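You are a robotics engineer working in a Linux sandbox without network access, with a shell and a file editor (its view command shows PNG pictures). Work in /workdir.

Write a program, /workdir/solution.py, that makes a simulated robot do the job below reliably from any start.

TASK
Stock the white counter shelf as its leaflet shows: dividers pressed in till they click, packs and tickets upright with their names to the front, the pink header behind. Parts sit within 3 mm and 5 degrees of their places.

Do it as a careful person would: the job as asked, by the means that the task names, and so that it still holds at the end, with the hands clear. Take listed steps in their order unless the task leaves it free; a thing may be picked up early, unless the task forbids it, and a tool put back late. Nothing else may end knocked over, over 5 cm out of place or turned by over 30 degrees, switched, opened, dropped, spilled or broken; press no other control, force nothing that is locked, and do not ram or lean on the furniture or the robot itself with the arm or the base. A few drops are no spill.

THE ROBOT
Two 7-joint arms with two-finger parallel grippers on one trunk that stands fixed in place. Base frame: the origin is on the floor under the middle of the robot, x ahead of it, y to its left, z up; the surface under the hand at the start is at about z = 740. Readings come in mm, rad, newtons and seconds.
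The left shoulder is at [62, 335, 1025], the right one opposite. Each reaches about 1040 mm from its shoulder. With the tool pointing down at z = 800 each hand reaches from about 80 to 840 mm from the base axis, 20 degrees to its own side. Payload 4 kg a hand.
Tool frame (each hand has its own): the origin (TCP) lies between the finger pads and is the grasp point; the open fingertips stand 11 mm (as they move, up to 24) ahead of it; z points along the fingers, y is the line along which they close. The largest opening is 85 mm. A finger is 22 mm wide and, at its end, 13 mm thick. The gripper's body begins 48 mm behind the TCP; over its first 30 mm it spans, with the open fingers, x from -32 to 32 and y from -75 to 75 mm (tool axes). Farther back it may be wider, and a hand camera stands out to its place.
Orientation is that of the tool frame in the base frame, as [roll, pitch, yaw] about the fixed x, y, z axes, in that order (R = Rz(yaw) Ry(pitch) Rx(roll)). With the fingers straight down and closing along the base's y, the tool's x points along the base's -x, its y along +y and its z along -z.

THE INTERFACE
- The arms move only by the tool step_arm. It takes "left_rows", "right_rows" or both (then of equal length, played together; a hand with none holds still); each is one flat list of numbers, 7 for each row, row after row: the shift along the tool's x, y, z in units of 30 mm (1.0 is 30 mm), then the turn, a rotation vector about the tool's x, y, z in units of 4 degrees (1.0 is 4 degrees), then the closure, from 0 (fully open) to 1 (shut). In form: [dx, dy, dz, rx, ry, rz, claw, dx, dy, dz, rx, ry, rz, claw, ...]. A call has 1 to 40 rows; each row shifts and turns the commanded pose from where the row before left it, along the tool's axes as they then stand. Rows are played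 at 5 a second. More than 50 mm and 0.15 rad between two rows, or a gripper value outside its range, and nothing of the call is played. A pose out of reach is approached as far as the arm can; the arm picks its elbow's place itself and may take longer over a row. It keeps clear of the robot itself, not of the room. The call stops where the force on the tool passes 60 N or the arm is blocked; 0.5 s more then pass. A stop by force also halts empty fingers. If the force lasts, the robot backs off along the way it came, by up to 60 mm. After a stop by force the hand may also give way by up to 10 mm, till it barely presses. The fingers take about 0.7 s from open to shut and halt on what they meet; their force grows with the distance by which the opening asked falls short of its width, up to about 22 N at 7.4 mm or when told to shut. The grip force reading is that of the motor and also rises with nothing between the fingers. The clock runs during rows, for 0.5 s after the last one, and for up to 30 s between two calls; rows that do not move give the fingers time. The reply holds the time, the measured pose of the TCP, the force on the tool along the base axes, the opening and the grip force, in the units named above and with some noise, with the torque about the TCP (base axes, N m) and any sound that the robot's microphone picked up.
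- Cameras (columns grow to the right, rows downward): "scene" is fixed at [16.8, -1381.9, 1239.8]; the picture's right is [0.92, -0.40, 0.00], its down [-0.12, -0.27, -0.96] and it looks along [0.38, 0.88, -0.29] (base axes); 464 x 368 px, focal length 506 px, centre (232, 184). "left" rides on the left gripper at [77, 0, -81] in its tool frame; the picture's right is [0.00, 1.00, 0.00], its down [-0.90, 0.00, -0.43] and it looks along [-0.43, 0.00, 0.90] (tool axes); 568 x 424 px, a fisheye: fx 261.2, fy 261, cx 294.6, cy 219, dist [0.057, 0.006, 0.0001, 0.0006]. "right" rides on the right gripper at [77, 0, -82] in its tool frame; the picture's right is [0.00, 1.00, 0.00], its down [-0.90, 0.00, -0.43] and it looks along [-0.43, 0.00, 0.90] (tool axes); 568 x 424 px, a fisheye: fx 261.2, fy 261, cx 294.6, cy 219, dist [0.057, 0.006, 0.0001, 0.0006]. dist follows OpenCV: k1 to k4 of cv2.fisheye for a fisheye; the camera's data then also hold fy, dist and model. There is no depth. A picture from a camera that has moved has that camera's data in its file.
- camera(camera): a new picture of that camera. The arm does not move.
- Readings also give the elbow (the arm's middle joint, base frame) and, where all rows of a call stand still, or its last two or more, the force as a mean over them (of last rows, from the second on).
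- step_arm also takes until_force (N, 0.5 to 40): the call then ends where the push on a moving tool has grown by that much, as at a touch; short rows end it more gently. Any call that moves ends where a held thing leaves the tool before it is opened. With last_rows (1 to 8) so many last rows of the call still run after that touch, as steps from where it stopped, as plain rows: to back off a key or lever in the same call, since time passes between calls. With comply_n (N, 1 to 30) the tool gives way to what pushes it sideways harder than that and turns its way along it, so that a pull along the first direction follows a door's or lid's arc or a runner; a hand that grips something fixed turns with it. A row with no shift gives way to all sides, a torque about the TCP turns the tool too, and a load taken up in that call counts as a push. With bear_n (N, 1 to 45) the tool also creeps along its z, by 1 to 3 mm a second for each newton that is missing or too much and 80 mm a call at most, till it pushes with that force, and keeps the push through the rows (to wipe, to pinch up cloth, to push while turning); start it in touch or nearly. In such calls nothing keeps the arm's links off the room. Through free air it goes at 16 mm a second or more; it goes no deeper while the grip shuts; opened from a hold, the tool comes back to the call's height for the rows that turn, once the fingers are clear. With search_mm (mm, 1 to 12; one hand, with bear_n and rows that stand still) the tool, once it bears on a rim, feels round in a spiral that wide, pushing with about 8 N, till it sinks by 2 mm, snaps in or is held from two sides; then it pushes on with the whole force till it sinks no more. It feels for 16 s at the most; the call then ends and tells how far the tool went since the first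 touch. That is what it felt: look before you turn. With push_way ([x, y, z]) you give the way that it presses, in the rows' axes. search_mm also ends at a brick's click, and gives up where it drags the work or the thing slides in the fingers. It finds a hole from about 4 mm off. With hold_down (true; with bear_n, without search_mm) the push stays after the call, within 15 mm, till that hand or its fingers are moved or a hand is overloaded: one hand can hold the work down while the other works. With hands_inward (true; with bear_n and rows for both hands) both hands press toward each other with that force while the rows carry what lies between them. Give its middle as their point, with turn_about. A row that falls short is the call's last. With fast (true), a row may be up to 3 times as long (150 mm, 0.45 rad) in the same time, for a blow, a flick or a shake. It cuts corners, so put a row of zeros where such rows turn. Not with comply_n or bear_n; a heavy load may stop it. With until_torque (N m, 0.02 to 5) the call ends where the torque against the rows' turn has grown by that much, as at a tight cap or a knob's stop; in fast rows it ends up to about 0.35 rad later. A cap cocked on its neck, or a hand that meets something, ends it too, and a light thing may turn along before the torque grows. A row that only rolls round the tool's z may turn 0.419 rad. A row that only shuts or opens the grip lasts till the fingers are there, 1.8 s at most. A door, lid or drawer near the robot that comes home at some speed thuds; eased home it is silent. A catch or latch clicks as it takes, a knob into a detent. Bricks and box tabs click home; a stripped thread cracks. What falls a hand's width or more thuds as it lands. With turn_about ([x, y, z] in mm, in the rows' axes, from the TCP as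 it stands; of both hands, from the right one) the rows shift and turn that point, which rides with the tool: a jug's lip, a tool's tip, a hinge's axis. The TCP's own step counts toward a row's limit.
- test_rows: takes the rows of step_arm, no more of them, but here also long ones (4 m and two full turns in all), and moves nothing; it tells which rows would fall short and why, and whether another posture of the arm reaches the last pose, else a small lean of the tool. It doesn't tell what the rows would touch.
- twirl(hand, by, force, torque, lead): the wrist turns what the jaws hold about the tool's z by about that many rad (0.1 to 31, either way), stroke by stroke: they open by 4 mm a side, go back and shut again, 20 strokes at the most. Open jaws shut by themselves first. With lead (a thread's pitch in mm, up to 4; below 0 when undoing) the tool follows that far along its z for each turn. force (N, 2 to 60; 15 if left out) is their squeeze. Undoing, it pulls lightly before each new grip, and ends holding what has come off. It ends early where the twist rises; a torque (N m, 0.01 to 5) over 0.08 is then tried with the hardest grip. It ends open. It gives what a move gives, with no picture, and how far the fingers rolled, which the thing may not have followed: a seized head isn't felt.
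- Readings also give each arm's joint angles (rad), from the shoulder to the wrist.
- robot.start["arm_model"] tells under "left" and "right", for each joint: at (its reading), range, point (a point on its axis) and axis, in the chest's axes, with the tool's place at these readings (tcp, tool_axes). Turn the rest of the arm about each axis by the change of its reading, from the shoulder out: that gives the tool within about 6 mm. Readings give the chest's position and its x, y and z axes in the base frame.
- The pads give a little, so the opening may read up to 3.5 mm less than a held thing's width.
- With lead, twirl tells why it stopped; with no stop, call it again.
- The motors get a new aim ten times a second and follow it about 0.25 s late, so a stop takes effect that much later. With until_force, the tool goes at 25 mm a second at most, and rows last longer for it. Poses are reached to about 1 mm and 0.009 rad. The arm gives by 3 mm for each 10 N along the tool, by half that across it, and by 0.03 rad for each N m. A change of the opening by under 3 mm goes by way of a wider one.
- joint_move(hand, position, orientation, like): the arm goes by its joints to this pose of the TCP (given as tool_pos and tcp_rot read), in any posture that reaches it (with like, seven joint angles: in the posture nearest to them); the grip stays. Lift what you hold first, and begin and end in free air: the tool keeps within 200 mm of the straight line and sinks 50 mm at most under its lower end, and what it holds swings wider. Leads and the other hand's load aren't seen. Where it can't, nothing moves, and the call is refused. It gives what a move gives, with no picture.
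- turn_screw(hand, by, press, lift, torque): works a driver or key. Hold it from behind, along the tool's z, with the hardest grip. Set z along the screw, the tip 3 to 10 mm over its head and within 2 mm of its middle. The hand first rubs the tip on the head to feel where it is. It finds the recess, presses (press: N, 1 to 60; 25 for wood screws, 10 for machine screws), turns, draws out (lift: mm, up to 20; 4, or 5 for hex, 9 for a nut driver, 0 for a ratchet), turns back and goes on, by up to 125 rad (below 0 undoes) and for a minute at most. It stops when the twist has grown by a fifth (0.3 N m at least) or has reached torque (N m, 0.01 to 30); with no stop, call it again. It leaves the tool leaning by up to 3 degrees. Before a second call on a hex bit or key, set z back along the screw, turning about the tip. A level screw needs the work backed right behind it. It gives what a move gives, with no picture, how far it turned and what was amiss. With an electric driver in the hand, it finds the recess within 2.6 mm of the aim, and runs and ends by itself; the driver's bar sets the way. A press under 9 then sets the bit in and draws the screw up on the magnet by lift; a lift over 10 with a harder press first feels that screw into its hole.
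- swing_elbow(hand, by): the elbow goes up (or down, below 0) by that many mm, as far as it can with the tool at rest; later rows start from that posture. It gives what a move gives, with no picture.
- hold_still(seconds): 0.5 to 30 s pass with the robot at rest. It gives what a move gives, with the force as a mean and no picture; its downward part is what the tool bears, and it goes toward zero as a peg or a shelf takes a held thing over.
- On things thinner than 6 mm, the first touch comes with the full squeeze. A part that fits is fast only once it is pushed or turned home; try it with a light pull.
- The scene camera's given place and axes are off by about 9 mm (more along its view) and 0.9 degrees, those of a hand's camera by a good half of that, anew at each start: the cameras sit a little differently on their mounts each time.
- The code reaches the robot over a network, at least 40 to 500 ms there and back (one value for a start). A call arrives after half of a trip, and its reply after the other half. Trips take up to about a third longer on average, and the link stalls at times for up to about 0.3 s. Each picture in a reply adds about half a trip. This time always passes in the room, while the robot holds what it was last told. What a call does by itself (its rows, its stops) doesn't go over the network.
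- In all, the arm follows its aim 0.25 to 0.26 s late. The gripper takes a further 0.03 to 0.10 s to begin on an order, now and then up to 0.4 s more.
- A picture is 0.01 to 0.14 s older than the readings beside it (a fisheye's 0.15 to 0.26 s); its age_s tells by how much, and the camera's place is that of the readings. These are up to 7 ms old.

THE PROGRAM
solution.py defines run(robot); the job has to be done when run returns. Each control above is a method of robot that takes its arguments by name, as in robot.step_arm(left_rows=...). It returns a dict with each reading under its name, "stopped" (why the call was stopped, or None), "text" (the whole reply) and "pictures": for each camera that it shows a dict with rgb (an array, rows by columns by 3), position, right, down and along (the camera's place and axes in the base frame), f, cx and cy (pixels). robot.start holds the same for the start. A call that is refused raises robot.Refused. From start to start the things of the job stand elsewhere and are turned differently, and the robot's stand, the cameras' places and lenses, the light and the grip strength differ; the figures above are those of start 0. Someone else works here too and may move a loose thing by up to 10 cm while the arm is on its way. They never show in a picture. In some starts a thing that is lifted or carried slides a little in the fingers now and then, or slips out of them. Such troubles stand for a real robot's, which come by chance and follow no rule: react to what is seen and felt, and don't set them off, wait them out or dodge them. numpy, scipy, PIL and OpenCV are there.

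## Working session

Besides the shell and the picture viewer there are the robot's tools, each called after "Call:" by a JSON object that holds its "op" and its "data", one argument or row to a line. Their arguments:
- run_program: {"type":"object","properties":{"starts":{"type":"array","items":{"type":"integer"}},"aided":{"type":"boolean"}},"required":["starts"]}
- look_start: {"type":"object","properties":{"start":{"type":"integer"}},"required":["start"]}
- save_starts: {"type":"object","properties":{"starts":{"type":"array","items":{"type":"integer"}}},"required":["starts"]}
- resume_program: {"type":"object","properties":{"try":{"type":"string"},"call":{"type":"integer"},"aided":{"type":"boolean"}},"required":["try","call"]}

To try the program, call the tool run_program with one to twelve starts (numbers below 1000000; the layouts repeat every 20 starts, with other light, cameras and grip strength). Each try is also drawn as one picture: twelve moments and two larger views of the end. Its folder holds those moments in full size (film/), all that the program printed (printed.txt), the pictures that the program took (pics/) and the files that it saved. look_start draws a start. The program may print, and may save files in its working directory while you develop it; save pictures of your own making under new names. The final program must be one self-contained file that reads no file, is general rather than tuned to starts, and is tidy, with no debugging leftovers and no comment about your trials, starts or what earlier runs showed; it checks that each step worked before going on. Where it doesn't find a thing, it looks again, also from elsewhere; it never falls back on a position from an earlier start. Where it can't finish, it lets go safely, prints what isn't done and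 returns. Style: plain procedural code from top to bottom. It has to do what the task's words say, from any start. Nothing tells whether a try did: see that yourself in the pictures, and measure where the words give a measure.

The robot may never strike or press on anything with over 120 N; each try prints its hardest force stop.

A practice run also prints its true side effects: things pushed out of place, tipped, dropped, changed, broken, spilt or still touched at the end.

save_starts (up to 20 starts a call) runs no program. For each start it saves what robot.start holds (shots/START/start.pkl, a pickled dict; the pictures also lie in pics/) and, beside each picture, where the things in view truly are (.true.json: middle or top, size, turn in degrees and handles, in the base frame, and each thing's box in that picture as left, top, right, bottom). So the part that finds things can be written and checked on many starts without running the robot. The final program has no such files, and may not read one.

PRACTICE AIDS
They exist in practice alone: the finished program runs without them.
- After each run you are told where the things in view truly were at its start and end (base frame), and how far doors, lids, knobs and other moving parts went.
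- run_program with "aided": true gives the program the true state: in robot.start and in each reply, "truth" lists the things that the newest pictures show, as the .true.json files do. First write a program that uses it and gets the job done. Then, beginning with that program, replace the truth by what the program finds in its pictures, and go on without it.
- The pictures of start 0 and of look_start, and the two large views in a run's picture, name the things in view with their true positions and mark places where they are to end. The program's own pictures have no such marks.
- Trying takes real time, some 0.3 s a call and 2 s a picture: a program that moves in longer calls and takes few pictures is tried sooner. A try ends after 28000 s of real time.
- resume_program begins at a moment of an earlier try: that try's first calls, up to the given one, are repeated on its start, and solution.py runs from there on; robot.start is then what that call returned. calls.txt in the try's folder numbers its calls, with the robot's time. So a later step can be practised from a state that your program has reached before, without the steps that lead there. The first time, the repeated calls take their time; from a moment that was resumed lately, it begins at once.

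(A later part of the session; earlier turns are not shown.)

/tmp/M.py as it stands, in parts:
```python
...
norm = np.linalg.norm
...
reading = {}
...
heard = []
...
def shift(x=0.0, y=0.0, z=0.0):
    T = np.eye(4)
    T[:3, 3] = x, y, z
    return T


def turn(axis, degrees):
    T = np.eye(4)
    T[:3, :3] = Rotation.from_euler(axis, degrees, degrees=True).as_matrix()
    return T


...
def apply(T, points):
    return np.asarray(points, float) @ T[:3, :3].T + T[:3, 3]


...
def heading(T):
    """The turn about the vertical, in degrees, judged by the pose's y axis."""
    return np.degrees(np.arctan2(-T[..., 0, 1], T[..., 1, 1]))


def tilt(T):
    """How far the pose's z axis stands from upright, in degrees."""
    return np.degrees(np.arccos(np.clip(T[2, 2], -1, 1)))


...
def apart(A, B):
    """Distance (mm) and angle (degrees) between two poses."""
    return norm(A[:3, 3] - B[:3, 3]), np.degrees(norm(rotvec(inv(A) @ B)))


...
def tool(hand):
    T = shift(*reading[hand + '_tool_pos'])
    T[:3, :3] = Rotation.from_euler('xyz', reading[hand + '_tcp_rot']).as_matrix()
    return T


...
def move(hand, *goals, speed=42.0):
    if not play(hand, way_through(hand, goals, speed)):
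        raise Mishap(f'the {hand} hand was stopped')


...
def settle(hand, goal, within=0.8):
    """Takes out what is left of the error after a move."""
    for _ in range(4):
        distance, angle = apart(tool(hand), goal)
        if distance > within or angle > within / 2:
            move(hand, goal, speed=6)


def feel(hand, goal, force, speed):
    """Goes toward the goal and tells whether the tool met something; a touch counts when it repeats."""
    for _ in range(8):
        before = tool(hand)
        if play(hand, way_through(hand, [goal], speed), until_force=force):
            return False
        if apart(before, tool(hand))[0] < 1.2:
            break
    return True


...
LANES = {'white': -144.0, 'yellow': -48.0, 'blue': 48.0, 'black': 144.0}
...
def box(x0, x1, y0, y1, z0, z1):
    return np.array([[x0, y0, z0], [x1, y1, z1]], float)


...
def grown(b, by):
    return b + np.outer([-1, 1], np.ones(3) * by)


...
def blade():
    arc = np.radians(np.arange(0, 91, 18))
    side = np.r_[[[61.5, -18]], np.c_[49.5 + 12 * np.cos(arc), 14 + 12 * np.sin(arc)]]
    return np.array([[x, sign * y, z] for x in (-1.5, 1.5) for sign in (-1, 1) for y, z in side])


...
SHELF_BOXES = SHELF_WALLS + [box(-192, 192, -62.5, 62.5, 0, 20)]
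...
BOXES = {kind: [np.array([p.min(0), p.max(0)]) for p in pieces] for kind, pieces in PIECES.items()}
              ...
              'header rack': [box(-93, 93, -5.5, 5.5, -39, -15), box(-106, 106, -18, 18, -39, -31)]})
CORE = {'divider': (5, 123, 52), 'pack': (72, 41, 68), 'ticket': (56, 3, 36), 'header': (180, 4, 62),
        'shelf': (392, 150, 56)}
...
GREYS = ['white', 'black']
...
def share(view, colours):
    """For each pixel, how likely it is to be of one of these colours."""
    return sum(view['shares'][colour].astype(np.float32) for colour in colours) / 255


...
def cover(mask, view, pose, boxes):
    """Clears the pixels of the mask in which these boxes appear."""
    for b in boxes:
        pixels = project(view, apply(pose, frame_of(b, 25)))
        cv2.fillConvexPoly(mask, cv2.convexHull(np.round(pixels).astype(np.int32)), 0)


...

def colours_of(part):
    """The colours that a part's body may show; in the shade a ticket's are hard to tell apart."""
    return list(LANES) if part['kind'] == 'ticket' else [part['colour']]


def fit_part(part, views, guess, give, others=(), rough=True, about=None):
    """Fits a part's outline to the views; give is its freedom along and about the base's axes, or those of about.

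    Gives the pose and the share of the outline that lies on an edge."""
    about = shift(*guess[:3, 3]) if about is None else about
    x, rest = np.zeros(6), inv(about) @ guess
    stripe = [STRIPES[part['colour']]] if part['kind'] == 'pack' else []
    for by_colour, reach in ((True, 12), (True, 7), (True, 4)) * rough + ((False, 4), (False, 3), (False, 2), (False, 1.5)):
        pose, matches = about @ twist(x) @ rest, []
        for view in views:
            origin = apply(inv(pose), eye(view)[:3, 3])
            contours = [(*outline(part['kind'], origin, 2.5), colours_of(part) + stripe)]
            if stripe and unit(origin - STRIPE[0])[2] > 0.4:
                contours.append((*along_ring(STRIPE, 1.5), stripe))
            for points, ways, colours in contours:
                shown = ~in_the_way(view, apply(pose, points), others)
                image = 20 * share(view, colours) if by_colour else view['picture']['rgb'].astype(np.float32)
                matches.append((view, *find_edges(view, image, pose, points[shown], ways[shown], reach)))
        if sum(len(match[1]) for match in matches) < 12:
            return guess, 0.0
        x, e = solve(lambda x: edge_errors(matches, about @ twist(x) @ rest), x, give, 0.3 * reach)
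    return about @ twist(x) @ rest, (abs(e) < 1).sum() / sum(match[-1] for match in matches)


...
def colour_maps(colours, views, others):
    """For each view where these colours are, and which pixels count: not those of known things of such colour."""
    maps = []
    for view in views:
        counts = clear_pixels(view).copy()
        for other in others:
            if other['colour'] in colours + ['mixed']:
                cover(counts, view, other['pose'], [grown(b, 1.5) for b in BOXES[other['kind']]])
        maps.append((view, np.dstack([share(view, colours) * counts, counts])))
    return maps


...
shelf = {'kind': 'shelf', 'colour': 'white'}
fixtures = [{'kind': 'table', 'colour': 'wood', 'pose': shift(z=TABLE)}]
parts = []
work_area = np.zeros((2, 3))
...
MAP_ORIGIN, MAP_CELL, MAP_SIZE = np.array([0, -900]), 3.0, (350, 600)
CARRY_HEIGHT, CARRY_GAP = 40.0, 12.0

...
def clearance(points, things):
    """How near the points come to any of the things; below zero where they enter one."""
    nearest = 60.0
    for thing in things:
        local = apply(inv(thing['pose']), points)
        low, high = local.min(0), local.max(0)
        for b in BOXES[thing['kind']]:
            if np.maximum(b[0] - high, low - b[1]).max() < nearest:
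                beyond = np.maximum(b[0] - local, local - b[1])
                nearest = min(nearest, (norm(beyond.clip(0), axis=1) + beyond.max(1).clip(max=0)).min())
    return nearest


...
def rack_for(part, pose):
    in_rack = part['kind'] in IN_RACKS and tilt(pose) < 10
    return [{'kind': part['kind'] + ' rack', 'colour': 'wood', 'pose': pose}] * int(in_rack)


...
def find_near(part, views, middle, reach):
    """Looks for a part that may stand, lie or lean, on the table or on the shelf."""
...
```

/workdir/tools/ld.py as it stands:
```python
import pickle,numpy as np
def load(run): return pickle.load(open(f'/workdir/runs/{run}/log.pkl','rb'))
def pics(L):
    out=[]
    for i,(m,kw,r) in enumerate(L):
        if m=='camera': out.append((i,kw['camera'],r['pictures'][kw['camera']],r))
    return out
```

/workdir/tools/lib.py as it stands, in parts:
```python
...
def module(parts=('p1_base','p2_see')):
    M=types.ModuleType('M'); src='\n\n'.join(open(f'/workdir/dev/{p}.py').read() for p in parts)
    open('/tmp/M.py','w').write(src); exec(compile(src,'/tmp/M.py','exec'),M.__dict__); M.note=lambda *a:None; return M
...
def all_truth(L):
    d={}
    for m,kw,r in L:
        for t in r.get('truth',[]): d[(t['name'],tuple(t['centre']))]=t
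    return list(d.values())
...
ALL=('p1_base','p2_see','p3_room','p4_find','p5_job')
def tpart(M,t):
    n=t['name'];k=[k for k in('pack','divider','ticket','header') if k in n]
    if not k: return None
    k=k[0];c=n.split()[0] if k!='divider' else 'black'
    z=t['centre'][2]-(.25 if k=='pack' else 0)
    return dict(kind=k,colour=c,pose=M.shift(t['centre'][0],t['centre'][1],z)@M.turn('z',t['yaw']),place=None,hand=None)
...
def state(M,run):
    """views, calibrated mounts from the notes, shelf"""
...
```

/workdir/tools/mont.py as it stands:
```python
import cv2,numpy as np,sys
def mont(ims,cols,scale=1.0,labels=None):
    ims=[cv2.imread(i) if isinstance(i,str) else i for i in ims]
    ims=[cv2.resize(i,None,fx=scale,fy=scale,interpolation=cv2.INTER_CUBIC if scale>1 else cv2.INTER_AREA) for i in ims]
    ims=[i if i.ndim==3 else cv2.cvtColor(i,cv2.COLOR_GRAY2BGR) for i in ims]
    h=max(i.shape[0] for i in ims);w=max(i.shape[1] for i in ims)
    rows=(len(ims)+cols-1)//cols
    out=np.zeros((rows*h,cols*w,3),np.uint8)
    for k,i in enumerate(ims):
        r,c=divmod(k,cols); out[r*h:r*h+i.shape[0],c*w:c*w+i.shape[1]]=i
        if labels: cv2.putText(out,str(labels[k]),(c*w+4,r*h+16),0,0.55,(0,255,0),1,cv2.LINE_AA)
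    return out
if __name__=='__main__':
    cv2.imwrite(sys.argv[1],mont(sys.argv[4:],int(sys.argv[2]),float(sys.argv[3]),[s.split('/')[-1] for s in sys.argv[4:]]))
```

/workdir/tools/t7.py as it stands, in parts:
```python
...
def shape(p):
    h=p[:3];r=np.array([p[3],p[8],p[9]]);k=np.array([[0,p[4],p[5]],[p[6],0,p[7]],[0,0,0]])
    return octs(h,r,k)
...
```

```bash
cd /workdir && grep -c pop runs/01[14]_start*/notes.txt; cat tools/t12.py tools/t13.py; grep -h -E "DROPPED|again" runs/015_start*/notes.txt | cut -c1-150 | awk '{print}' | head -90
```

```text
runs/011_start0/notes.txt:0
runs/011_start1/notes.txt:0
runs/011_start10/notes.txt:0
runs/011_start11/notes.txt:0
runs/011_start2/notes.txt:0
runs/011_start3/notes.txt:0
runs/011_start4/notes.txt:0
runs/011_start5/notes.txt:0
runs/011_start6/notes.txt:0
runs/011_start7/notes.txt:0
runs/011_start8/notes.txt:0
runs/011_start9/notes.txt:0
runs/014_start1/notes.txt:10
runs/014_start3/notes.txt:9
runs/014_start6/notes.txt:6
runs/014_start7/notes.txt:9
from lib import *
import time
M=module(ALL);M.note=lambda *a:None
for run in (sys.argv[1:] or RUNS):
    V,S,P=scene(M,run)
    M.shelf['pose']=S;M.parts.clear();M.fixtures[1:]=M.shelf,M.find_leaflet(V[:2])
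    t0=time.time()
    f=M.search('shelf',M.colour_maps(['white'],V[:2],[]),M.lattice(M.box(350,750,-400,150,740,740),12),M.standing('shelf',range(-130,-49,10)))
    print(run,'shelf',[(round(s,2),(M.inv(S)@T)[:2,3].round().tolist(),round(M.heading(M.inv(S)@T))) for s,T in f[:2]],len(V))
    if run.startswith('014'):
        L=[v for v in V[2:] if v['hand']=='left'];R=[v for v in V[2:] if v['hand']=='right']
        areas=[L[3:7],R[5:9],R[9:12],R[12:15],R[15:18]]
    else:
        areas=[[V[i] for i in ix] for ix in((0,13,14,18),(1,10,11,12),(1,2,8,9),(1,2,8,9),())]
    out=[]
    for kind,colour in M.STOCK:
        if kind=='ticket' and not areas[-1]: continue
        part={'kind':kind,'colour':colour,'place':None,'hand':None}
        m,part['pose']=M.find_standing(part,areas,0)
        c=[x for x in P if x['kind']==kind and (x['colour']==colour or kind=='ticket')]
        D=min([M.inv(x['pose'])@part['pose'] for x in c],key=lambda D:np.linalg.norm(D[:3,3]))
        out.append('%s%s %.2f %.1f/%.0f'%(colour[:3],kind[0].upper(),m,np.linalg.norm(D[:2,3]),M.heading(D)))
        M.parts.append(part);M.fixtures.extend(M.rack_for(part,part['pose']))
    if areas[-1]:
        M.name_tickets(areas[-1])
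        out+=[p['colour']+'='+min([x for x in P if x['kind']=='ticket'],key=lambda x:M.apart(x['pose'],p['pose'])[0])['colour'] for p in M.parts if p['kind']=='ticket']
    print('   ',' | '.join(out),round(time.time()-t0))
from lib import *
import time
M=module(ALL);N=[];M.note=lambda *a:N.append(a)
for run in (sys.argv[1:] or RUNS):
    V,S,P=scene(M,run)
    M.shelf['pose']=S;M.parts.clear();M.fixtures[1:]=M.shelf,M.find_leaflet(V[:2])
    if run.startswith('014'):
        L=[v for v in V[2:] if v['hand']=='left'];R=[v for v in V[2:] if v['hand']=='right']
        areas=[L[3:7],R[5:9],R[9:12],R[12:15],R[15:18]]
    else:
        areas=[[V[i] for i in ix] for ix in((0,13,14,18),(1,10,11,12),(1,2,8,9),(1,2,8,9),())]
    out=[]
    M.parts+=[p for p in P if p['kind'] in('pack','header') or(p['kind']=='ticket' and not areas[-1])]
    for p in M.parts: M.fixtures.extend(M.rack_for(p,p['pose']))
    for kind,colour,real in [('ticket','mixed',1)]*4+[('ticket','mixed',0)]+[('divider','black',1)]*3+[('divider','black',0),('pack','black',0),('pack','yellow',0)]:
        if kind=='ticket' and not areas[-1]: continue
        part={'kind':kind,'colour':colour,'place':None,'hand':None};N.clear()
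        m,part['pose']=M.find_standing(part,areas,0)
        n=max(N,key=lambda n:min(n[6]+.15,n[7]))
        D=M.inv(S)@part['pose']
        out.append('%s%s %.2f %.2f'%('' if real else 'X',kind[0].upper(),n[6],n[7])+(' (%d,%d,%d)'%(*D[:2,3],(M.heading(D)+90)%180-90) if kind=='divider' else ''))
        if real: M.parts.append(part);M.fixtures.extend(M.rack_for(part,part['pose']))
    print(run[:3],run[9:],' | '.join(out))
[72] DROPPED divider [334.03, -161.44, 841.19] 0.0 NOW [345.0, -174.0, 766.0] yaw -60.0 tilt 0
[83] again divider [346.24, -171.34, 763.81] 121.06 4.17 0.71 T[-1.6, 2.6, 2.0] y-1 t0
[105] again divider [333.0, -159.27, 763.64] -58.21 3.74 0.74 T[1.8, -2.4, 2.2] y-1 t0
[133] again divider [332.98, -159.74, 766.0] -58.21 0.0 0.63 T[0.2, -0.1, 0.0] y0 t0
[241] again divider [320.13, -174.95, 766.0] 87.13 0.0 0.66 T[-1.1, 0.1, 0.0] y-0 t0
[279] DROPPED divider [407.2, -163.18, 857.92] 0.0 NOW [400.0, -169.0, 782.0] yaw -69.0 tilt 18
[290] again divider [401.73, -166.73, 780.81] -65.47 15.11 0.62 T[1.6, -2.2, 1.5] y-4 t18
[299] again divider [401.48, -166.89, 780.6] -65.65 15.05 0.61 T[1.5, -1.8, 1.7] y-3 t18
[325] again divider [362.59, -163.17, 766.0] -21.32 0.0 0.6 T[0.7, -0.6, 0.0] y0 t0
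[334] again divider [362.61, -163.28, 766.03] 158.7 0.0 0.66 T[-0.6, 0.5, -0.0] y0 t0
[401] again white pack [372.78, -383.79, 775.75] 172.24 0.0 0.86 T[-0.2, 0.2, 0.2] y-0 t0
[413] DROPPED white pack [390.57, -398.07, 850.04] 0.0 NOW [378.0, -418.0, 776.0] yaw 177.0 tilt 0
[425] again white pack [378.01, -417.42, 775.75] 177.11 0.0 0.87 T[-0.0, 0.6, 0.2] y-0 t0
[89] again divider [361.77, -184.95, 764.04] 12.87 3.28 0.68 T[0.4, 1.0, 1.9] y1 t0
[114] again divider [361.96, -181.74, 766.0] 12.96 0.0 0.64 T[-1.0, -0.0, 0.0] y0 t0
[164] DROPPED divider [416.2, -180.85, 858.2] 0.0 NOW [408.0, -181.0, 784.0] yaw -88.0 tilt 18
[174] again divider [410.32, -180.12, 784.75] 91.7 17.57 0.67 T[-0.8, 2.5, -0.0] y0 t18
[181] DROPPED divider [408.22, -179.33, 823.56] 0.1 NOW [408.0, -181.0, 784.0] yaw -88.0 tilt 18
[192] again divider [408.69, -180.48, 783.94] -88.32 17.79 0.67 T[0.5, -0.7, 0.3] y0 t18
[221] again divider [377.3, -183.77, 766.0] -178.87 0.0 0.66 T[0.3, 0.2, 0.0] y-0 t0
[279] again divider [512.23, -102.34, 777.0] 90.87 0.0 0.68 T[-96.6, 3.7, 0.0] y0 t0
[308] again divider [511.78, -102.6, 777.0] 90.85 0.0 0.7 T[-96.4, 3.2, 0.0] y0 t0
[339] again divider [511.21, -102.63, 777.0] -89.08 0.0 0.67 T[96.3, -2.8, 0.0] y0 t0
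[373] again divider [506.73, -102.56, 777.0] -89.1 0.0 0.67 T[96.5, 1.8, 0.0] y0 t0
[412] DROPPED white pack [391.48, -478.51, 851.86] 0.0 NOW [376.0, -483.0, 776.0] yaw -70.0 tilt 0
[422] again white pack [376.38, -482.56, 775.75] -69.7 0.0 0.83 T[0.3, -0.5, 0.2] y-0 t0
[70] DROPPED divider [342.8, -226.95, 840.29] 0.1 NOW [342.0, -215.0, 766.0] yaw -78.0 tilt 0
[81] again divider [341.27, -215.86, 766.0] -78.42 0.0 0.71 T[-0.7, 0.9, 0.0] y0 t0
[116] DROPPED divider [503.4, -113.47, 858.02] 0.0 NOW [508.0, -113.0, 791.0] yaw -101.0 tilt 4
[127] again divider [507.96, -113.56, 790.78] -101.25 4.1 0.62 T[-0.6, -0.1, 0.2] y0 t4
[136] again divider [508.32, -113.71, 790.73] 78.74 5.03 0.59 T[0.6, 0.5, 0.2] y0 t4
[163] again divider [386.78, -106.99, 766.0] -11.21 0.0 0.77 T[0.2, 0.0, 0.0] y0 t0
[237] DROPPED white pack [386.78, -421.74, 850.14] 0.0 NOW [351.0, -427.0, 762.0] yaw -89.0 tilt 90
[248] again white pack [351.3, -426.97, 762.57] 92.85 89.01 0.89 T[-0.0, -0.6, -0.3] y-2 t90
[264] again white pack [351.35, -426.84, 762.52] 86.43 90.5 0.89 T[0.2, -0.5, 0.4] y5 t90
[280] again white pack [351.1, -426.98, 762.48] -76.75 89.26 0.89 T[0.0, 0.5, -0.1] y-12 t90
[296] again white pack [351.3, -426.9, 762.35] 95.13 90.83 0.9 T[0.1, -0.3, 0.3] y-4 t90
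[312] again white pack [351.24, -426.94, 762.47] 96.9 90.66 0.89 T[0.1, -0.5, 0.2] y-6 t90
[328] again white pack [351.3, -426.96, 762.39] 133.03 90.31 0.9 T[0.0, -0.4, 0.3] y-42 t90
[344] again white pack [351.34, -426.94, 762.28] 94.47 90.53 0.89 T[0.0, -0.3, 0.3] y-3 t90
[360] again white pack [351.17, -426.93, 762.54] 100.9 91.26 0.89 T[0.1, -0.5, 0.2] y-10 t90
[74] DROPPED divider [356.52, -184.76, 840.84] 0.0 NOW [355.0, -184.0, 744.0] yaw 83.0 tilt 96
[85] again divider [496.22, -57.55, 760.91] -7.62 21.76 0.43 T[-121.8, -68.1, 40.7] y83 t0
[94] again divider [500.84, -9.93, 786.0] 177.07 0.0 0.35 T[135.6, 105.1, -20.0] y78 t0
[103] again divider [149.39, -408.03, 705.96] 2.88 148.27 0.32 T[-233.9, 93.4, 45.9] y-89 t0
[112] again divider [93.74, -427.98, 766.0] -144.72 0.0 0.2 T[-354.2, -48.3, -22.0] y48 t96
[121] again divider [497.76, -56.61, 761.8] 179.89 11.15 0.44 T[135.8, 50.2, 25.9] y75 t0
[130] again divider [499.71, -37.95, 786.0] -2.92 0.0 0.34 T[-136.0, -77.1, -20.0] y78 t0
[139] again divider [142.7, -410.31, 710.01] 2.18 86.67 0.35 T[-87.7, 68.6, 237.1] y-88 t0
[148] again divider [117.4, -418.96, 729.6] 24.53 63.76 0.26 T[152.3, 115.5, 274.5] y58 t96
[157] again divider [359.11, -108.25, 766.0] 75.31 0.0 0.63 T[0.5, -0.8, 0.0] y-0 t0
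[166] again divider [359.3, -108.4, 766.0] 75.29 0.0 0.63 T[0.6, -0.6, 0.0] y-0 t0
[176] DROPPED divider [502.72, -12.84, 858.44] 0.1 NOW [360.0, -108.0, 766.0] yaw -105.0 tilt 0
[186] again divider [629.26, 40.49, 786.0] 177.0 0.0 0.38 T[261.1, 162.4, -20.0] y78 t0
[195] again divider [667.8, 2.92, 766.0] 107.39 0.0 0.23 T[38.9, 177.3, 21.0] y-15 t23
[204] again divider [488.5, -13.37, 787.68] -87.16 21.71 0.59 T[89.1, -131.7, 25.6] y-18 t0
[213] again divider [486.27, -13.54, 786.76] -87.13 22.26 0.61 T[-0.5, 0.8, -0.0] y-1 t23
[238] again divider [445.11, -5.87, 766.0] 2.01 0.0 0.59 T[0.9, -0.2, 0.0] y-0 t0
[247] again divider [444.87, -5.69, 766.0] -177.87 0.0 0.59 T[88.6, 99.1, 0.0] y73 t0
[281] DROPPED white pack [445.69, -379.0, 850.68] 0.1 NOW [432.0, -370.0, 776.0] yaw -122.0 tilt 0
[292] again white pack [431.05, -369.91, 775.75] -122.12 0.0 0.84 T[-0.4, 0.9, 0.2] y0 t0
[306] again white pack [448.85, -453.57, 775.75] -122.02 0.0 0.82 T[-0.6, -0.2, 0.2] y0 t0
[315] again white pack [448.88, -453.55, 775.75] -122.02 0.0 0.84 T[-0.5, -0.2, 0.2] y0 t0
[71] DROPPED divider [319.07, -163.03, 840.92] 0.0 NOW [320.0, -178.0, 744.0] yaw 92.0 tilt 96
[82] again divider [322.59, -177.83, 744.68] -87.89 97.08 0.64 T[0.7, -2.6, 0.2] y-0 t96
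[97] again divider [194.75, -137.19, 766.35] 1.03 4.81 0.41 T[100.0, 55.4, -7.1] y62 t0
[106] again divider [196.84, -182.03, 766.0] 179.68 0.0 0.29 T[-123.1, -4.7, -22.0] y-88 t96
[115] again divider [143.53, -410.27, 711.37] 173.44 69.31 0.37 T[-192.2, -207.4, -78.7] y-81 t96
[124] again divider [139.69, -436.71, 747.88] -89.52 104.32 0.34 T[67.8, 182.5, -248.1] y2 t96
[134] DROPPED divider [413.5, -29.54, 858.4] 0.0 NOW [399.0, -29.0, 785.0] yaw -64.0 tilt 20
[144] again divider [398.54, -28.91, 784.72] 117.87 20.82 0.75 T[-0.3, -0.4, 0.1] y-2 t20
[164] again divider [348.99, -28.7, 766.0] -18.25 0.0 0.72 T[0.1, -0.3, 0.0] y0 t0
[241] again white pack [407.96, -340.91, 775.75] -89.93 0.0 0.87 T[0.1, 0.0, 0.2] y-0 t0
[72] DROPPED divider [436.5, -190.77, 841.49] 0.3 NOW [439.0, -128.0, 766.0] yaw -110.0 tilt 0
[83] again divider [437.22, -207.79, 744.59] -98.45 97.91 0.61 T[0.6, -2.3, -0.4] y0 t96
[92] again divider [437.11, -207.99, 744.52] -98.47 97.68 0.61 T[0.6, -2.2, -0.6] y0 t96
[101] again divider [437.09, -207.78, 744.72] -98.44 97.59 0.6 T[0.8, -2.2, -0.4] y0 t96
[110] again divider [437.17, -207.91, 744.64] -98.47 97.39 0.59 T[0.7, -2.3, -0.5] y0 t96
[124] DROPPED divider [525.02, -129.91, 858.78] 0.2 NOW [515.0, -129.0, 784.0] yaw -100.0 tilt 19
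[134] again divider [517.89, -129.97, 785.23] -100.84 18.59 0.73 T[-0.4, -3.3, -0.3] y1 t19
[159] again divider [463.09, -73.15, 766.0] -10.27 0.0 0.67 T[-0.1, 0.1, 0.0] y0 t0
[200] again divider [614.96, -97.4, 777.0] 91.87 0.0 0.73 T[0.5, 2.9, 0.0] y0 t0
[266] DROPPED white pack [508.81, -384.01, 850.66] 0.0 NOW [529.0, -383.0, 776.0] yaw -25.0 tilt 0
[277] again white pack [529.48, -383.52, 775.75] -24.89 0.0 0.85 T[-0.6, 0.3, 0.2] y-0 t0
```

```bash
cd /workdir && ls runs/015_start6 runs/015_start6/film && cat runs/015_start6/printed.txt
```

```text
runs/015_start6:
calls.txt
film
film.png
log.pkl
notes.txt
pics
printed.txt
solution.py

runs/015_start6/film:
00_0s.png
01_31s.png
02_61s.png
03_100s.png
04_134s.png
05_198s.png
06_265s.png
07_334s.png
08_415s.png
09_517s.png
10_682s.png
11_834s.png
Trying again: released.
Trying again: no hand can take the divider.
Trying again: no hand can take the divider.
Trying again: released.
Trying again: the right hand fell short.
Trying again: the right hand fell short.
Trying again: released.
[('white pack', True), ('divider', False), ('divider', True), ('divider', True)]
```

```bash
cd /workdir && grep -E "pop|snap" runs/014_start1/notes.txt | cut -c1-30,90-200 | head -30; grep -h "heard" runs/01[145]_start*/notes.txt | sed 's/.*heard: //' | cut -d"'" -f1 | sort | uniq -c
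```

```text
[97]    >> stopped in row 32 (s asked; the ['heard: snap']
[99] home divider 0.0 ['', 'sn
[162]    >> stopped in row 5 (s asked; the  ['heard: snap']
[163]    >> stopped in row 4 (s asked; the  ['heard: pop']
[164] home divider 0.0 ['', 's
[202]    >> stopped in row 6 (s asked; the  ['heard: snap']
[202] home divider -0.2 ['', '
[219]    >>  ['heard: pop']
[295]    >> stopped in row 6 (s asked; the  ['heard: snap']
[296] home divider -0.3 ['', '
[312]    >>  ['heard: pop']
[321]    >>  ['heard: snap']
[321] home divider -0.48 ['', 
[340]    >>  ['heard: pop']
[349]    >>  ['heard: snap']
[349] home divider -0.81 ['', 
[366]    >>  ['heard: pop']
[384]    >>  ['heard: snap']
[384] home divider -1.34 ['', 
[402]    >>  ['heard: pop']
[421]    >>  ['heard: snap']
[421] home divider -1.84 ['', 
[438]    >>  ['heard: pop']
[471]    >>  ['heard: snap']
[471] home divider -0.69 ['', 
[488]    >>  ['heard: pop']
[493]    >>  ['heard: snap']
[493] home divider -0.73 ['', 
[512]    >>  ['heard: pop']
[556]    >>  ['heard: snap']
     42 pop
     66 snap
      3 thud
```

View /workdir/runs/015_start6/film/11_834s.png

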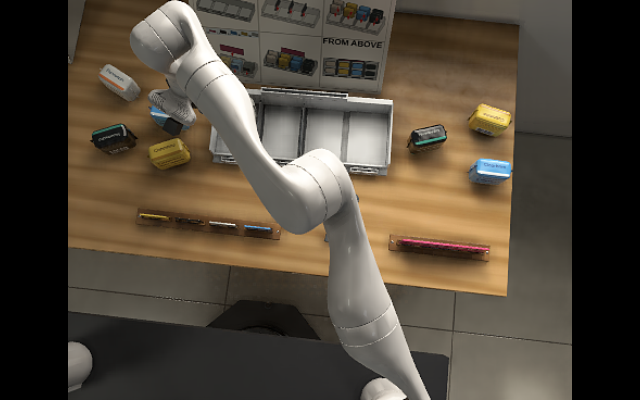

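```bash
cd /workdir && cp -r dev dev_015 && python - <<'E'
import re
def sub(f,a,b,n=1):
    s=open(f).read(); assert s.count(a)>=1,(f,a); assert n==0 or s.count(a)==n,(f,a,s.count(a)); open(f,'w').write(s.replace(a,b))
p1,p2,p3,p4,p5=['dev/'+n+'.py' for n in('p1_base','p2_see','p3_room','p4_find','p5_job')]
sub(p1,'''    """Takes out what is left of the error after a move."""
    for _ in range(4):
        distance, angle = apart(tool(hand), goal)
        if distance > within or angle > within / 2:
            move(hand, goal, speed=6)
''','''    """Takes out what is left of the error after a move, unless something is in the way."""
    for _ in range(4):
        distance, angle = apart(tool(hand), goal)
        if (distance > within or angle > within / 2) and norm(reading[hand + '_ft_force'][:2]) < 3:
            move(hand, goal, speed=6)
''')
sub(p1,'''a touch counts when it repeats."""''','''a touch counts when it repeats or clicks."""''')
sub(p1,'''        if apart(before, tool(hand))[0] < 1.2:
''','''        if apart(before, tool(hand))[0] < 1.2 or 'snap' in heard[-1]:
''')
sub(p2,"np.r_[[[61.5, -18]], np.c_[49.5 + 12 * np.cos(arc), 14 + 12 * np.sin(arc)]]","np.r_[[[59, -18]], np.c_[48 + 11 * np.cos(arc), 15 + 11 * np.sin(arc)]]")
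sub(p2,"CORE = {'divider': (5, 123, 52)","CORE = {'divider': (5, 120, 52)")
sub(p2,'''def colours_of(part):
    """The colours that a part's body may show; in the shade a ticket's are hard to tell apart."""
    return list(LANES) if part['kind'] == 'ticket' else [part['colour']]
''','''def colours_of(part):
    """The colours that a part's body may show in the light or in the shade, its own first."""
    shown = {'ticket': list(LANES), 'divider': GREYS}.get(part['kind'], [part['colour']])
    return sorted(shown, key=lambda colour: colour != part['colour'])


def likeness(view, colours):
    """As share; but in front of the shelf, white tells nothing of a part whose own colour is another."""
    beside = np.ones(view['picture']['rgb'].shape[:2], np.uint8)
    if 'white' in colours[1:]:
        cover(beside, view, shelf['pose'], SHELF_BOXES)
    return share(view, colours) - share(view, ['white']) * (1 - beside)
''')
sub(p2,"image = 20 * share(view, colours) if by_colour","image = 20 * likeness(view, colours) if by_colour")
sub(p2,'''            if other['colour'] in colours + ['mixed']:
''','''            if other['colour'] in (colours[:1] if other['kind'] == 'shelf' else colours + ['mixed']):
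''')
sub(p2,"np.dstack([share(view, colours) * counts, counts])","np.dstack([likeness(view, colours) * counts, counts])")
sub(p3,"CARRY_HEIGHT, CARRY_GAP = 40.0, 12.0","CARRY_HEIGHT, CARRY_GAP = 40.0, 18.0")
sub(p3,'''    """How near the points come to any of the things; below zero where they enter one."""''','''    """How near the points come to any of the things, of which none counts as thinner than 9 mm; below zero inside one."""''')
sub(p3,'''        for b in BOXES[thing['kind']]:
            if np.maximum''','''        for b in BOXES[thing['kind']]:
            b = grown(b, (9 - b[1] + b[0]).clip(0) / 2)
            if np.maximum''')
E
cat > tools/t18.py <<'E'
"""find_near on recorded look_around views"""
from lib import *
import time
M=module(ALL);N=[];M.note=lambda *a:N.append(a)
CASES={'015_start0':[83,105,133,290,325],'015_start11':[89,174,279],'015_start13':[81,127,248],'015_start17':[85,157,204],'015_start2':[82,97,144],'015_start6':[83,134]}
if len(sys.argv)>1: CASES={k:v for k,v in CASES.items() if k in sys.argv[1:]}
for run,ix in CASES.items():
    L,V,S=state(M,run)
    fx=list(M.fixtures)
    start=[p for p in (tpart(M,t) for t in all_truth(L[:62])) if p]
    for i in ix:
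        vs=[v for v in V if v['i']<=i][-4:]
        kind='pack' if i==248 else 'divider'
        now=[t for v in vs for t in v['truth']]
        mid=np.mean([M.apply(v['tool'],[-30,0,0]) for v in vs],0)[:2]
        line=[l for l in open(f'/workdir/runs/{run}/notes.txt') if l.startswith(f'[{i}] again')][0]
        P={}
        for t in now:
            p=tpart(M,t)
            if p and not (p['kind']==kind and np.linalg.norm(p['pose'][:2,3]-mid)<40): P[t['name'],tuple(np.round(np.array(t['centre'])/3))]=p
        M.parts[:]=list(P.values())
        # the divider that truth does not list: from the notes
        import re,ast
        ds=[ast.literal_eval(m[1])+[float(m[2])] for l in open(f'/workdir/runs/{run}/notes.txt') for m in [re.match(r'\[(?:5\d|6\d)\] match divider False (\[.*?\]) (\S+)',l)] if m][:3]
        for d in ds:
            if all(np.linalg.norm(p['pose'][:2,3]-d[:2])>8 for p in M.parts) and np.linalg.norm(d[:2]-mid)>40 and sum(p['kind']=='divider' for p in M.parts)<2+(kind=='pack'):
                M.parts.append(dict(kind='divider',colour='black',pose=M.shift(*d[:3])@M.turn('z',d[3]),place=None,hand=None))
        M.fixtures[:]=fx
        for p in start: M.fixtures.extend(M.rack_for(p,p['pose']))
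        mm=np.array([t['pose'][:3,3] for t in start+[M.shelf]]);M.work_area[:]=M.box(mm[:,0].min()+20,S[0,3]+70,mm[:,1].min(),mm[:,1].max(),740,740)
        part=dict(kind=kind,colour='white' if kind=='pack' else 'black',place=(96,0,37),hand=None,pose=M.shift(*mid,800))
        N.clear();t0=time.time()
        m,T=M.find_near(part,vs,mid,130)
        t=min([t for t in now if kind in t['name']],key=lambda t:np.linalg.norm(T[:3,3]-t['centre']))
        print(run,i,'match %.2f'%m,T[:3,3].round(1),'h %.1f t %.1f'%(M.heading(T),M.tilt(T)),'| true',t['centre'],t['yaw'],t['tilt'],'|',[(round(float(n[6]),2),round(float(n[7]),2),round(float(n[5]),1)) for n in N],round(time.time()-t0))
    M.fixtures[:]=fx[:1]
E
cd tools && (python t18.py > /tmp/t18.txt 2>&1 & python t13.py > /tmp/t13.txt 2>&1; wait); cat /tmp/t18.txt /tmp/t13.txt
```

```text
015_start0 83 match 0.87 [ 345. -173.  766.] h -59.9 t 0.0 | true [345.0, -174.0, 766.0] -60.0 0 | [(0.88, 0.85, 0.0), (0.92, 0.86, 0.5)] 4
015_start0 105 match 0.86 [ 332.  -161.1  766. ] h -59.5 t 0.0 | true [332.0, -162.0, 766.0] -59.0 0 | [(0.89, 0.83, 0.0), (0.93, 0.79, 0.7)] 3
015_start0 133 match 0.87 [ 333.1 -159.7  766. ] h 121.7 t 0.0 | true [333.0, -160.0, 766.0] -58.0 0 | [(0.9, 0.83, 0.0), (0.93, 0.81, 0.6)] 4
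015_start0 290 match 0.91 [ 291.1 -304.4  766. ] h 76.0 t 0.0 | true [400.0, -169.0, 782.0] -69.0 18 | [(0.91, 0.9, 0.0), (0.92, 0.91, 1.7)] 4
015_start0 325 match 0.83 [ 362.7 -163.   766. ] h -21.4 t 0.0 | true [363.0, -164.0, 766.0] -21.0 0 | [(0.82, 0.83, 0.0), (0.87, 0.83, 0.3)] 5
015_start11 89 match 0.89 [ 362.3 -183.4  766.5] h 13.9 t 0.0 | true [362.0, -184.0, 766.0] 14.0 0 | [(0.85, 0.83, 0.0), (0.9, 0.89, 0.3)] 5
015_start11 174 match 0.79 [ 408.  -180.3  784. ] h -88.2 t 18.1 | true [408.0, -181.0, 784.0] -88.0 18 | [(0.66, 0.29, 0.0), (0.75, 0.82, 18.1)] 4
015_start11 279 match 0.74 [ 509.7 -102.5  776.6] h 90.9 t 0.0 | true [510.0, -199.0, 777.0] -89.0 0 | [(0.4, 0.34, 0.0), (0.58, 0.91, 0.3)] 4
015_start13 81 match 0.89 [ 341.5 -215.8  766. ] h -78.3 t 0.0 | true [342.0, -215.0, 766.0] -78.0 0 | [(0.91, 0.87, 0.0), (0.93, 0.92, 0.3)] 6
015_start13 127 match 0.67 [ 507.7 -113.5  790.7] h -101.2 t 4.2 | true [508.0, -113.0, 791.0] -101.0 4 | [(0.5, 0.51, 0.0), (0.53, 0.82, 4.2)] 4
015_start13 248 match 0.89 [ 351.3 -427.   762.6] h 93.5 t 89.0 | true [351.0, -427.0, 762.0] -89.0 90 | [(0.72, 0.33, 0.0), (0.96, 0.81, 89.0)] 7
015_start17 85 match 0.94 [ 354.6 -184.2  744.1] h 83.2 t 97.7 | true [355.0, -184.0, 744.0] 83.0 96 | [(0.46, 0.38, 0.0), (0.92, 0.96, 97.7)] 4
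015_start17 157 match 0.86 [ 359.3 -108.3  766. ] h 75.2 t 0.0 | true [360.0, -108.0, 766.0] -105.0 0 | [(0.88, 0.84, 0.0), (0.88, 0.87, 0.6)] 4
015_start17 204 match 0.70 [485.9 -13.5 786.5] h -87.1 t 22.7 | true [487.0, -13.0, 787.0] -88.0 23 | [(0.59, 0.38, 0.0), (0.59, 0.81, 22.7)] 4
015_start2 82 match 0.92 [ 320.4 -177.9  744.7] h -87.9 t 97.0 | true [320.0, -178.0, 744.0] 92.0 96 | [(0.48, 0.42, 0.0), (0.91, 0.93, 97.0)] 4
015_start2 97 match 0.94 [ 320.3 -177.8  744.1] h -87.9 t 97.5 | true [320.0, -178.0, 744.0] 92.0 96 | [(0.49, 0.32, 0.0), (0.91, 0.96, 97.5)] 4
015_start2 144 match 0.83 [398.8 -28.7 784.8] h -62.1 t 20.5 | true [399.0, -29.0, 785.0] -64.0 20 | [(0.63, 0.26, 0.0), (0.78, 0.89, 20.5)] 5
015_start6 83 match 0.93 [ 434.8 -207.4  744.5] h -98.5 t 97.7 | true [435.0, -207.0, 744.0] 82.0 96 | [(0.43, 0.28, 0.0), (0.89, 0.96, 97.7)] 8
015_start6 134 match 0.79 [ 515.3 -129.5  784.5] h -100.8 t 19.1 | true [515.0, -129.0, 784.0] -100.0 19 | [(0.64, 0.31, 0.0), (0.76, 0.83, 19.1)] 8
008 14 D 0.96 0.94 (-8,-176,16) | D 0.93 0.96 (147,-237,-15) | D 0.91 0.90 (53,-206,2) | XD 0.20 0.33 (-27,-110,16) | XP 0.14 0.25 | XP 0.01 0.06
008 15 D 0.97 0.98 (19,-187,0) | D 0.92 0.96 (147,-183,14) | D 0.90 0.96 (84,-199,2) | XD 0.21 0.17 (44,-291,-50) | XP 0.23 0.47 | XP 0.00 0.10
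008 22 D 0.92 0.97 (132,-230,-9) | D 0.93 0.95 (-6,-207,-35) | D 0.85 0.99 (62,-207,-6) | XD 0.27 0.83 (-136,-286,81) | XP 0.11 0.25 | XP 0.00 0.17
008 33 D 0.94 0.96 (5,-228,6) | D 0.90 0.97 (141,-232,11) | D 0.89 0.88 (78,-178,15) | XD 0.14 0.44 (152,-284,11) | XP 0.21 0.47 | XP 0.01 0.32
008 39 D 0.96 0.94 (156,-200,-16) | D 0.91 0.98 (104,-187,-4) | D 0.88 0.92 (47,-186,-2) | XD 0.22 0.50 (-114,-279,85) | XP 0.12 0.10 | XP 0.01 0.00
008 45 D 0.90 0.98 (41,-200,2) | D 0.93 0.95 (147,-217,-27) | D 0.87 0.92 (86,-171,-8) | XD 0.28 0.08 (148,-297,30) | XP 0.21 0.16 | XP 0.03 0.30
008 48 D 0.95 0.95 (-4,-197,13) | D 0.88 0.99 (54,-197,-6) | D 0.87 0.90 (119,-173,-14) | XD 0.34 0.28 (-18,-220,-81) | XP 0.24 0.29 | XP 0.01 0.00
008 52 D 0.86 0.84 (49,-189,11) | D 0.86 0.84 (108,-178,-6) | D 0.96 0.84 (178,-178,12) | XD 0.20 0.00 (-72,-268,0) | XP 0.21 0.34 | XP 0.00 0.00
014 7 T 0.78 0.91 | T 0.71 0.84 | T 0.85 0.42 | T 0.61 0.56 | XT 0.51 0.57 | D 0.86 0.93 (23,-196,-11) | D 0.90 0.79 (78,-176,11) | D 0.84 0.72 (168,-198,-2) | XD 0.29 0.92 (23,-196,-11) | XP 0.09 0.00 | XP 0.03 0.27
014 6 T 0.74 0.92 | T 0.78 0.89 | T 0.55 0.77 | T 0.46 0.80 | XT 0.37 0.31 | D 0.86 0.97 (161,-188,-33) | D 0.83 0.96 (25,-174,-21) | D 0.88 0.90 (87,-169,-13) | XD 0.22 0.51 (42,-132,-21) | XP 0.21 0.22 | XP 0.00 0.00
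014 3 T 0.78 0.85 | T 0.79 0.93 | T 0.60 0.64 | T 0.53 0.88 | XT 0.34 0.21 | D 0.90 0.93 (107,-176,-11) | D 0.88 0.91 (160,-189,0) | D 0.81 0.91 (36,-224,-2) | XD 0.21 0.35 (34,-268,-2) | XP 0.32 0.29 | XP 0.01 0.29
014 1 T 0.84 0.95 | T 0.82 0.97 | T 0.72 0.95 | T 0.66 0.64 | XT 0.42 0.27 | D 0.92 0.94 (102,-194,-11) | D 0.88 0.85 (168,-183,8) | D 0.84 0.73 (18,-200,23) | XD 0.33 0.35 (43,-93,80) | XP 0.19 0.33 | XP 0.01 0.17
```

```bash
cd /workdir && grep -E "mouth (.*ticket|.*header)" runs/014_start*/notes.txt | cut -c1-170; grep -h -E "mouth divider 0 0 " runs/014_start[367]/notes.txt | head -12
```

```text
runs/014_start1/notes.txt:[865] mouth blue ticket 0 0 11.4 [-0.1, -0.44, 11.41] T[-0.2, -0.3, 11.0] y-0 t0
runs/014_start1/notes.txt:[874] mouth blue ticket 0 1 11.3 [-0.89, 0.47, 11.31] T[-1.2, 0.7, 11.0] y-0 t0
runs/014_start1/notes.txt:[883] mouth blue ticket 1.2 0 10.5 [0.32, 0.97, 10.53] T[0.8, 1.7, 10.0] y-0 t1
runs/014_start1/notes.txt:[892] mouth blue ticket -1.2 0 11.5 [-1.25, 0.28, 11.49] T[-1.2, 0.7, 11.0] y-0 t0
runs/014_start1/notes.txt:[901] mouth blue ticket 0 -1 0.33 [-0.2, 0.04, 0.32] T[-0.2, 1.7, 0.0] y-0 t4
runs/014_start1/notes.txt:[931] mouth white ticket 0 0 1.71 [0.38, -0.45, 1.72] T[0.8, -2.8, 0.0] y-0 t5
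runs/014_start1/notes.txt:[992] mouth yellow ticket 0 0 0.1 [-0.05, 1.34, 0.09] T[-0.2, 2.0, 0.0] y-0 t0
runs/014_start3/notes.txt:[790] mouth blue ticket 0 0 11.1 [-0.16, 0.24, 11.1] T[0.1, -0.3, 11.0] y-0 t0
runs/014_start3/notes.txt:[795] mouth blue ticket 0 1 0.0 [-0.13, 1.61, 0.01] T[0.1, 0.7, 0.0] y-0 t0
runs/014_start3/notes.txt:[820] mouth white ticket 0 0 0.01 [0.08, 0.27, 0.01] T[0.1, 0.3, 0.0] y-0 t1
runs/014_start3/notes.txt:[844] mouth black ticket 0 0 11.5 [-0.65, -0.48, 11.5] T[-0.9, -0.1, 11.0] y-0 t0
runs/014_start3/notes.txt:[853] mouth black ticket 0 1 0.7 [0.24, 1.54, 0.69] T[0.1, 1.9, 0.0] y-0 t0
runs/014_start3/notes.txt:[889] mouth yellow ticket 0 0 -0.1 [-0.8, 0.53, -0.11] T[-0.9, 0.5, 0.0] y-0 t0
runs/014_start3/notes.txt:[916] mouth pink header 0 0 -0.2 [-0.06, 0.17, -0.2] T[-0.2, 0.6, 0.0] y-0 t0
runs/014_start6/notes.txt:[762] mouth blue ticket 0 0 0.18 [-0.35, -0.55, 0.18] T[-0.9, 0.3, 0.0] y0 t3
runs/014_start6/notes.txt:[790] mouth black ticket 0 0 11.65 [-0.16, 1.59, 11.65] T[-371.8, -143.7, -3.0] y-2 t0
runs/014_start6/notes.txt:[798] mouth black ticket 0 1 11.53 [-0.19, 1.77, 11.53] T[-371.8, -143.7, -3.0] y-2 t0
runs/014_start6/notes.txt:[803] mouth black ticket 1.2 0 11.26 [2.48, 0.14, 11.26] T[-371.8, -143.7, -3.0] y-2 t0
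runs/014_start6/notes.txt:[808] mouth black ticket -1.2 0 8.3 [-0.8, -0.04, 8.28] T[-371.8, -143.7, -3.0] y-2 t0
runs/014_start6/notes.txt:[818] mouth black ticket 0 -1 8.75 [0.39, 0.12, 8.74] T[-371.8, -143.7, -3.0] y-2 t0
runs/014_start6/notes.txt:[825] mouth black ticket 0 2.2 -2.65 [-0.76, 2.74, -2.64] T[-371.8, -143.7, -3.0] y-2 t0
runs/014_start6/notes.txt:[854] mouth yellow ticket 0 0 10.89 [-0.35, -0.23, 10.89] T[0.0, -0.5, 11.0] y0 t0
runs/014_start6/notes.txt:[864] mouth yellow ticket 0 1 11.07 [0.25, -0.03, 11.06] T[0.0, -0.5, 11.0] y-1 t1
runs/014_start6/notes.txt:[869] mouth yellow ticket 1.2 0 11.27 [0.84, -0.15, 11.26] T[1.0, -0.6, 11.0] y-1 t1
runs/014_start6/notes.txt:[878] mouth yellow ticket -1.2 0 11.17 [-0.66, -0.2, 11.16] T[-1.0, -0.5, 11.0] y-1 t1
runs/014_start6/notes.txt:[883] mouth yellow ticket 0 -1 10.62 [-0.43, -0.96, 10.62] T[-1.0, -0.5, 11.0] y-1 t0
runs/014_start6/notes.txt:[893] mouth yellow ticket 0 2.2 0.69 [-0.4, 3.12, 0.68] T[-0.9, 2.5, 0.0] y0 t3
runs/014_start6/notes.txt:[914] mouth pink header 0 0 -0.1 [-0.2, 0.54, -0.1] T[-0.2, -0.0, 0.0] y0 t0
runs/014_start7/notes.txt:[834] mouth blue ticket 0 0 -0.62 [-0.63, -0.11, -0.63] T[-0.2, 0.3, 0.0] y-0 t3
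runs/014_start7/notes.txt:[858] mouth white ticket 0 0 8.61 [0.65, -0.15, 8.63] T[0.8, -1.2, 11.0] y1 t2
runs/014_start7/notes.txt:[868] mouth white ticket 0 1 8.51 [-0.49, 0.8, 8.54] T[-0.2, -0.2, 11.0] y-0 t1
runs/014_start7/notes.txt:[874] mouth white ticket 1.2 0 8.3 [1.81, 0.2, 8.31] T[1.7, -2.2, 11.0] y-0 t4
runs/014_start7/notes.txt:[884] mouth white ticket -1.2 0 8.3 [-2.19, 0.63, 8.31] T[-2.2, -1.1, 11.0] y-0 t4
runs/014_start7/notes.txt:[894] mouth white ticket 0 -1 7.97 [0.4, -1.13, 7.97] T[-0.3, -2.2, 11.0] y-0 t2
runs/014_start7/notes.txt:[937] mouth black ticket 0 0 0.1 [-0.62, 1.46, 0.1] T[-0.2, 0.5, 0.0] y1 t0
runs/014_start7/notes.txt:[976] mouth yellow ticket 0 0 7.2 [-0.31, 0.4, 7.19] T[-0.2, -0.9, 11.0] y1 t5
[108] mouth divider 0 0 20.3 [-0.36, 0.29, 20.3] T[0.5, -0.8, 21.0] y-0 t1
[152] mouth divider 0 0 -0.26 [-0.29, 1.57, -0.26] T[0.5, -0.8, 0.0] y-0 t0
[197] mouth divider 0 0 -0.2 [-0.17, 0.52, -0.2] T[0.5, -0.6, 0.0] y-0 t0
[220] mouth divider 0 0 0.92 [-0.45, 2.08, 0.92] T[0.5, -0.6, 0.0] y-0 t0
[245] mouth divider 0 0 -0.33 [-0.17, 0.78, -0.33] T[0.5, -0.6, 2.0] y-0 t2
[325] mouth divider 0 0 0.75 [-0.27, 0.7, 0.75] T[0.5, 0.4, 2.0] y-0 t2
[359] mouth divider 0 0 1.0 [-0.08, 0.32, 1.0] T[-95.5, -0.6, 0.0] y-0 t0
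[381] mouth divider 0 0 1.32 [-0.13, 0.65, 1.32] T[-95.5, -0.6, 0.0] y-0 t0
[430] mouth divider 0 0 1.33 [-0.04, 0.65, 1.33] T[-95.5, -0.6, 0.0] y-0 t0
[469] mouth divider 0 0 0.83 [-0.2, 0.98, 0.83] T[-95.5, -0.6, 0.0] y-0 t0
[110] mouth divider 0 0 1.6 [-0.19, -0.08, 1.6] T[0.4, 0.2, 1.0] y0 t0
[138] mouth divider 0 0 0.2 [-0.27, -0.93, 0.2] T[0.5, 0.1, 0.0] y0 t0
```

```bash
cd /workdir && grep -h -E "ticket" runs/011_start{0,1,2,3}/notes.txt | cut -c1-150 | head -50
```

```text
[77] PICK white lane ticket 36.0 56.0
[89] PICK blue lane ticket 36.0 55.8
[77] PICK white lane ticket 36.0 56.0
[89] PICK blue lane ticket 36.0 55.7
[77] PICK white lane ticket 36.0 56.1
[89] PICK blue lane ticket 36.0 55.9
[77] PICK white lane ticket 36.0 56.0
[89] PICK blue lane ticket 36.0 56.2
```

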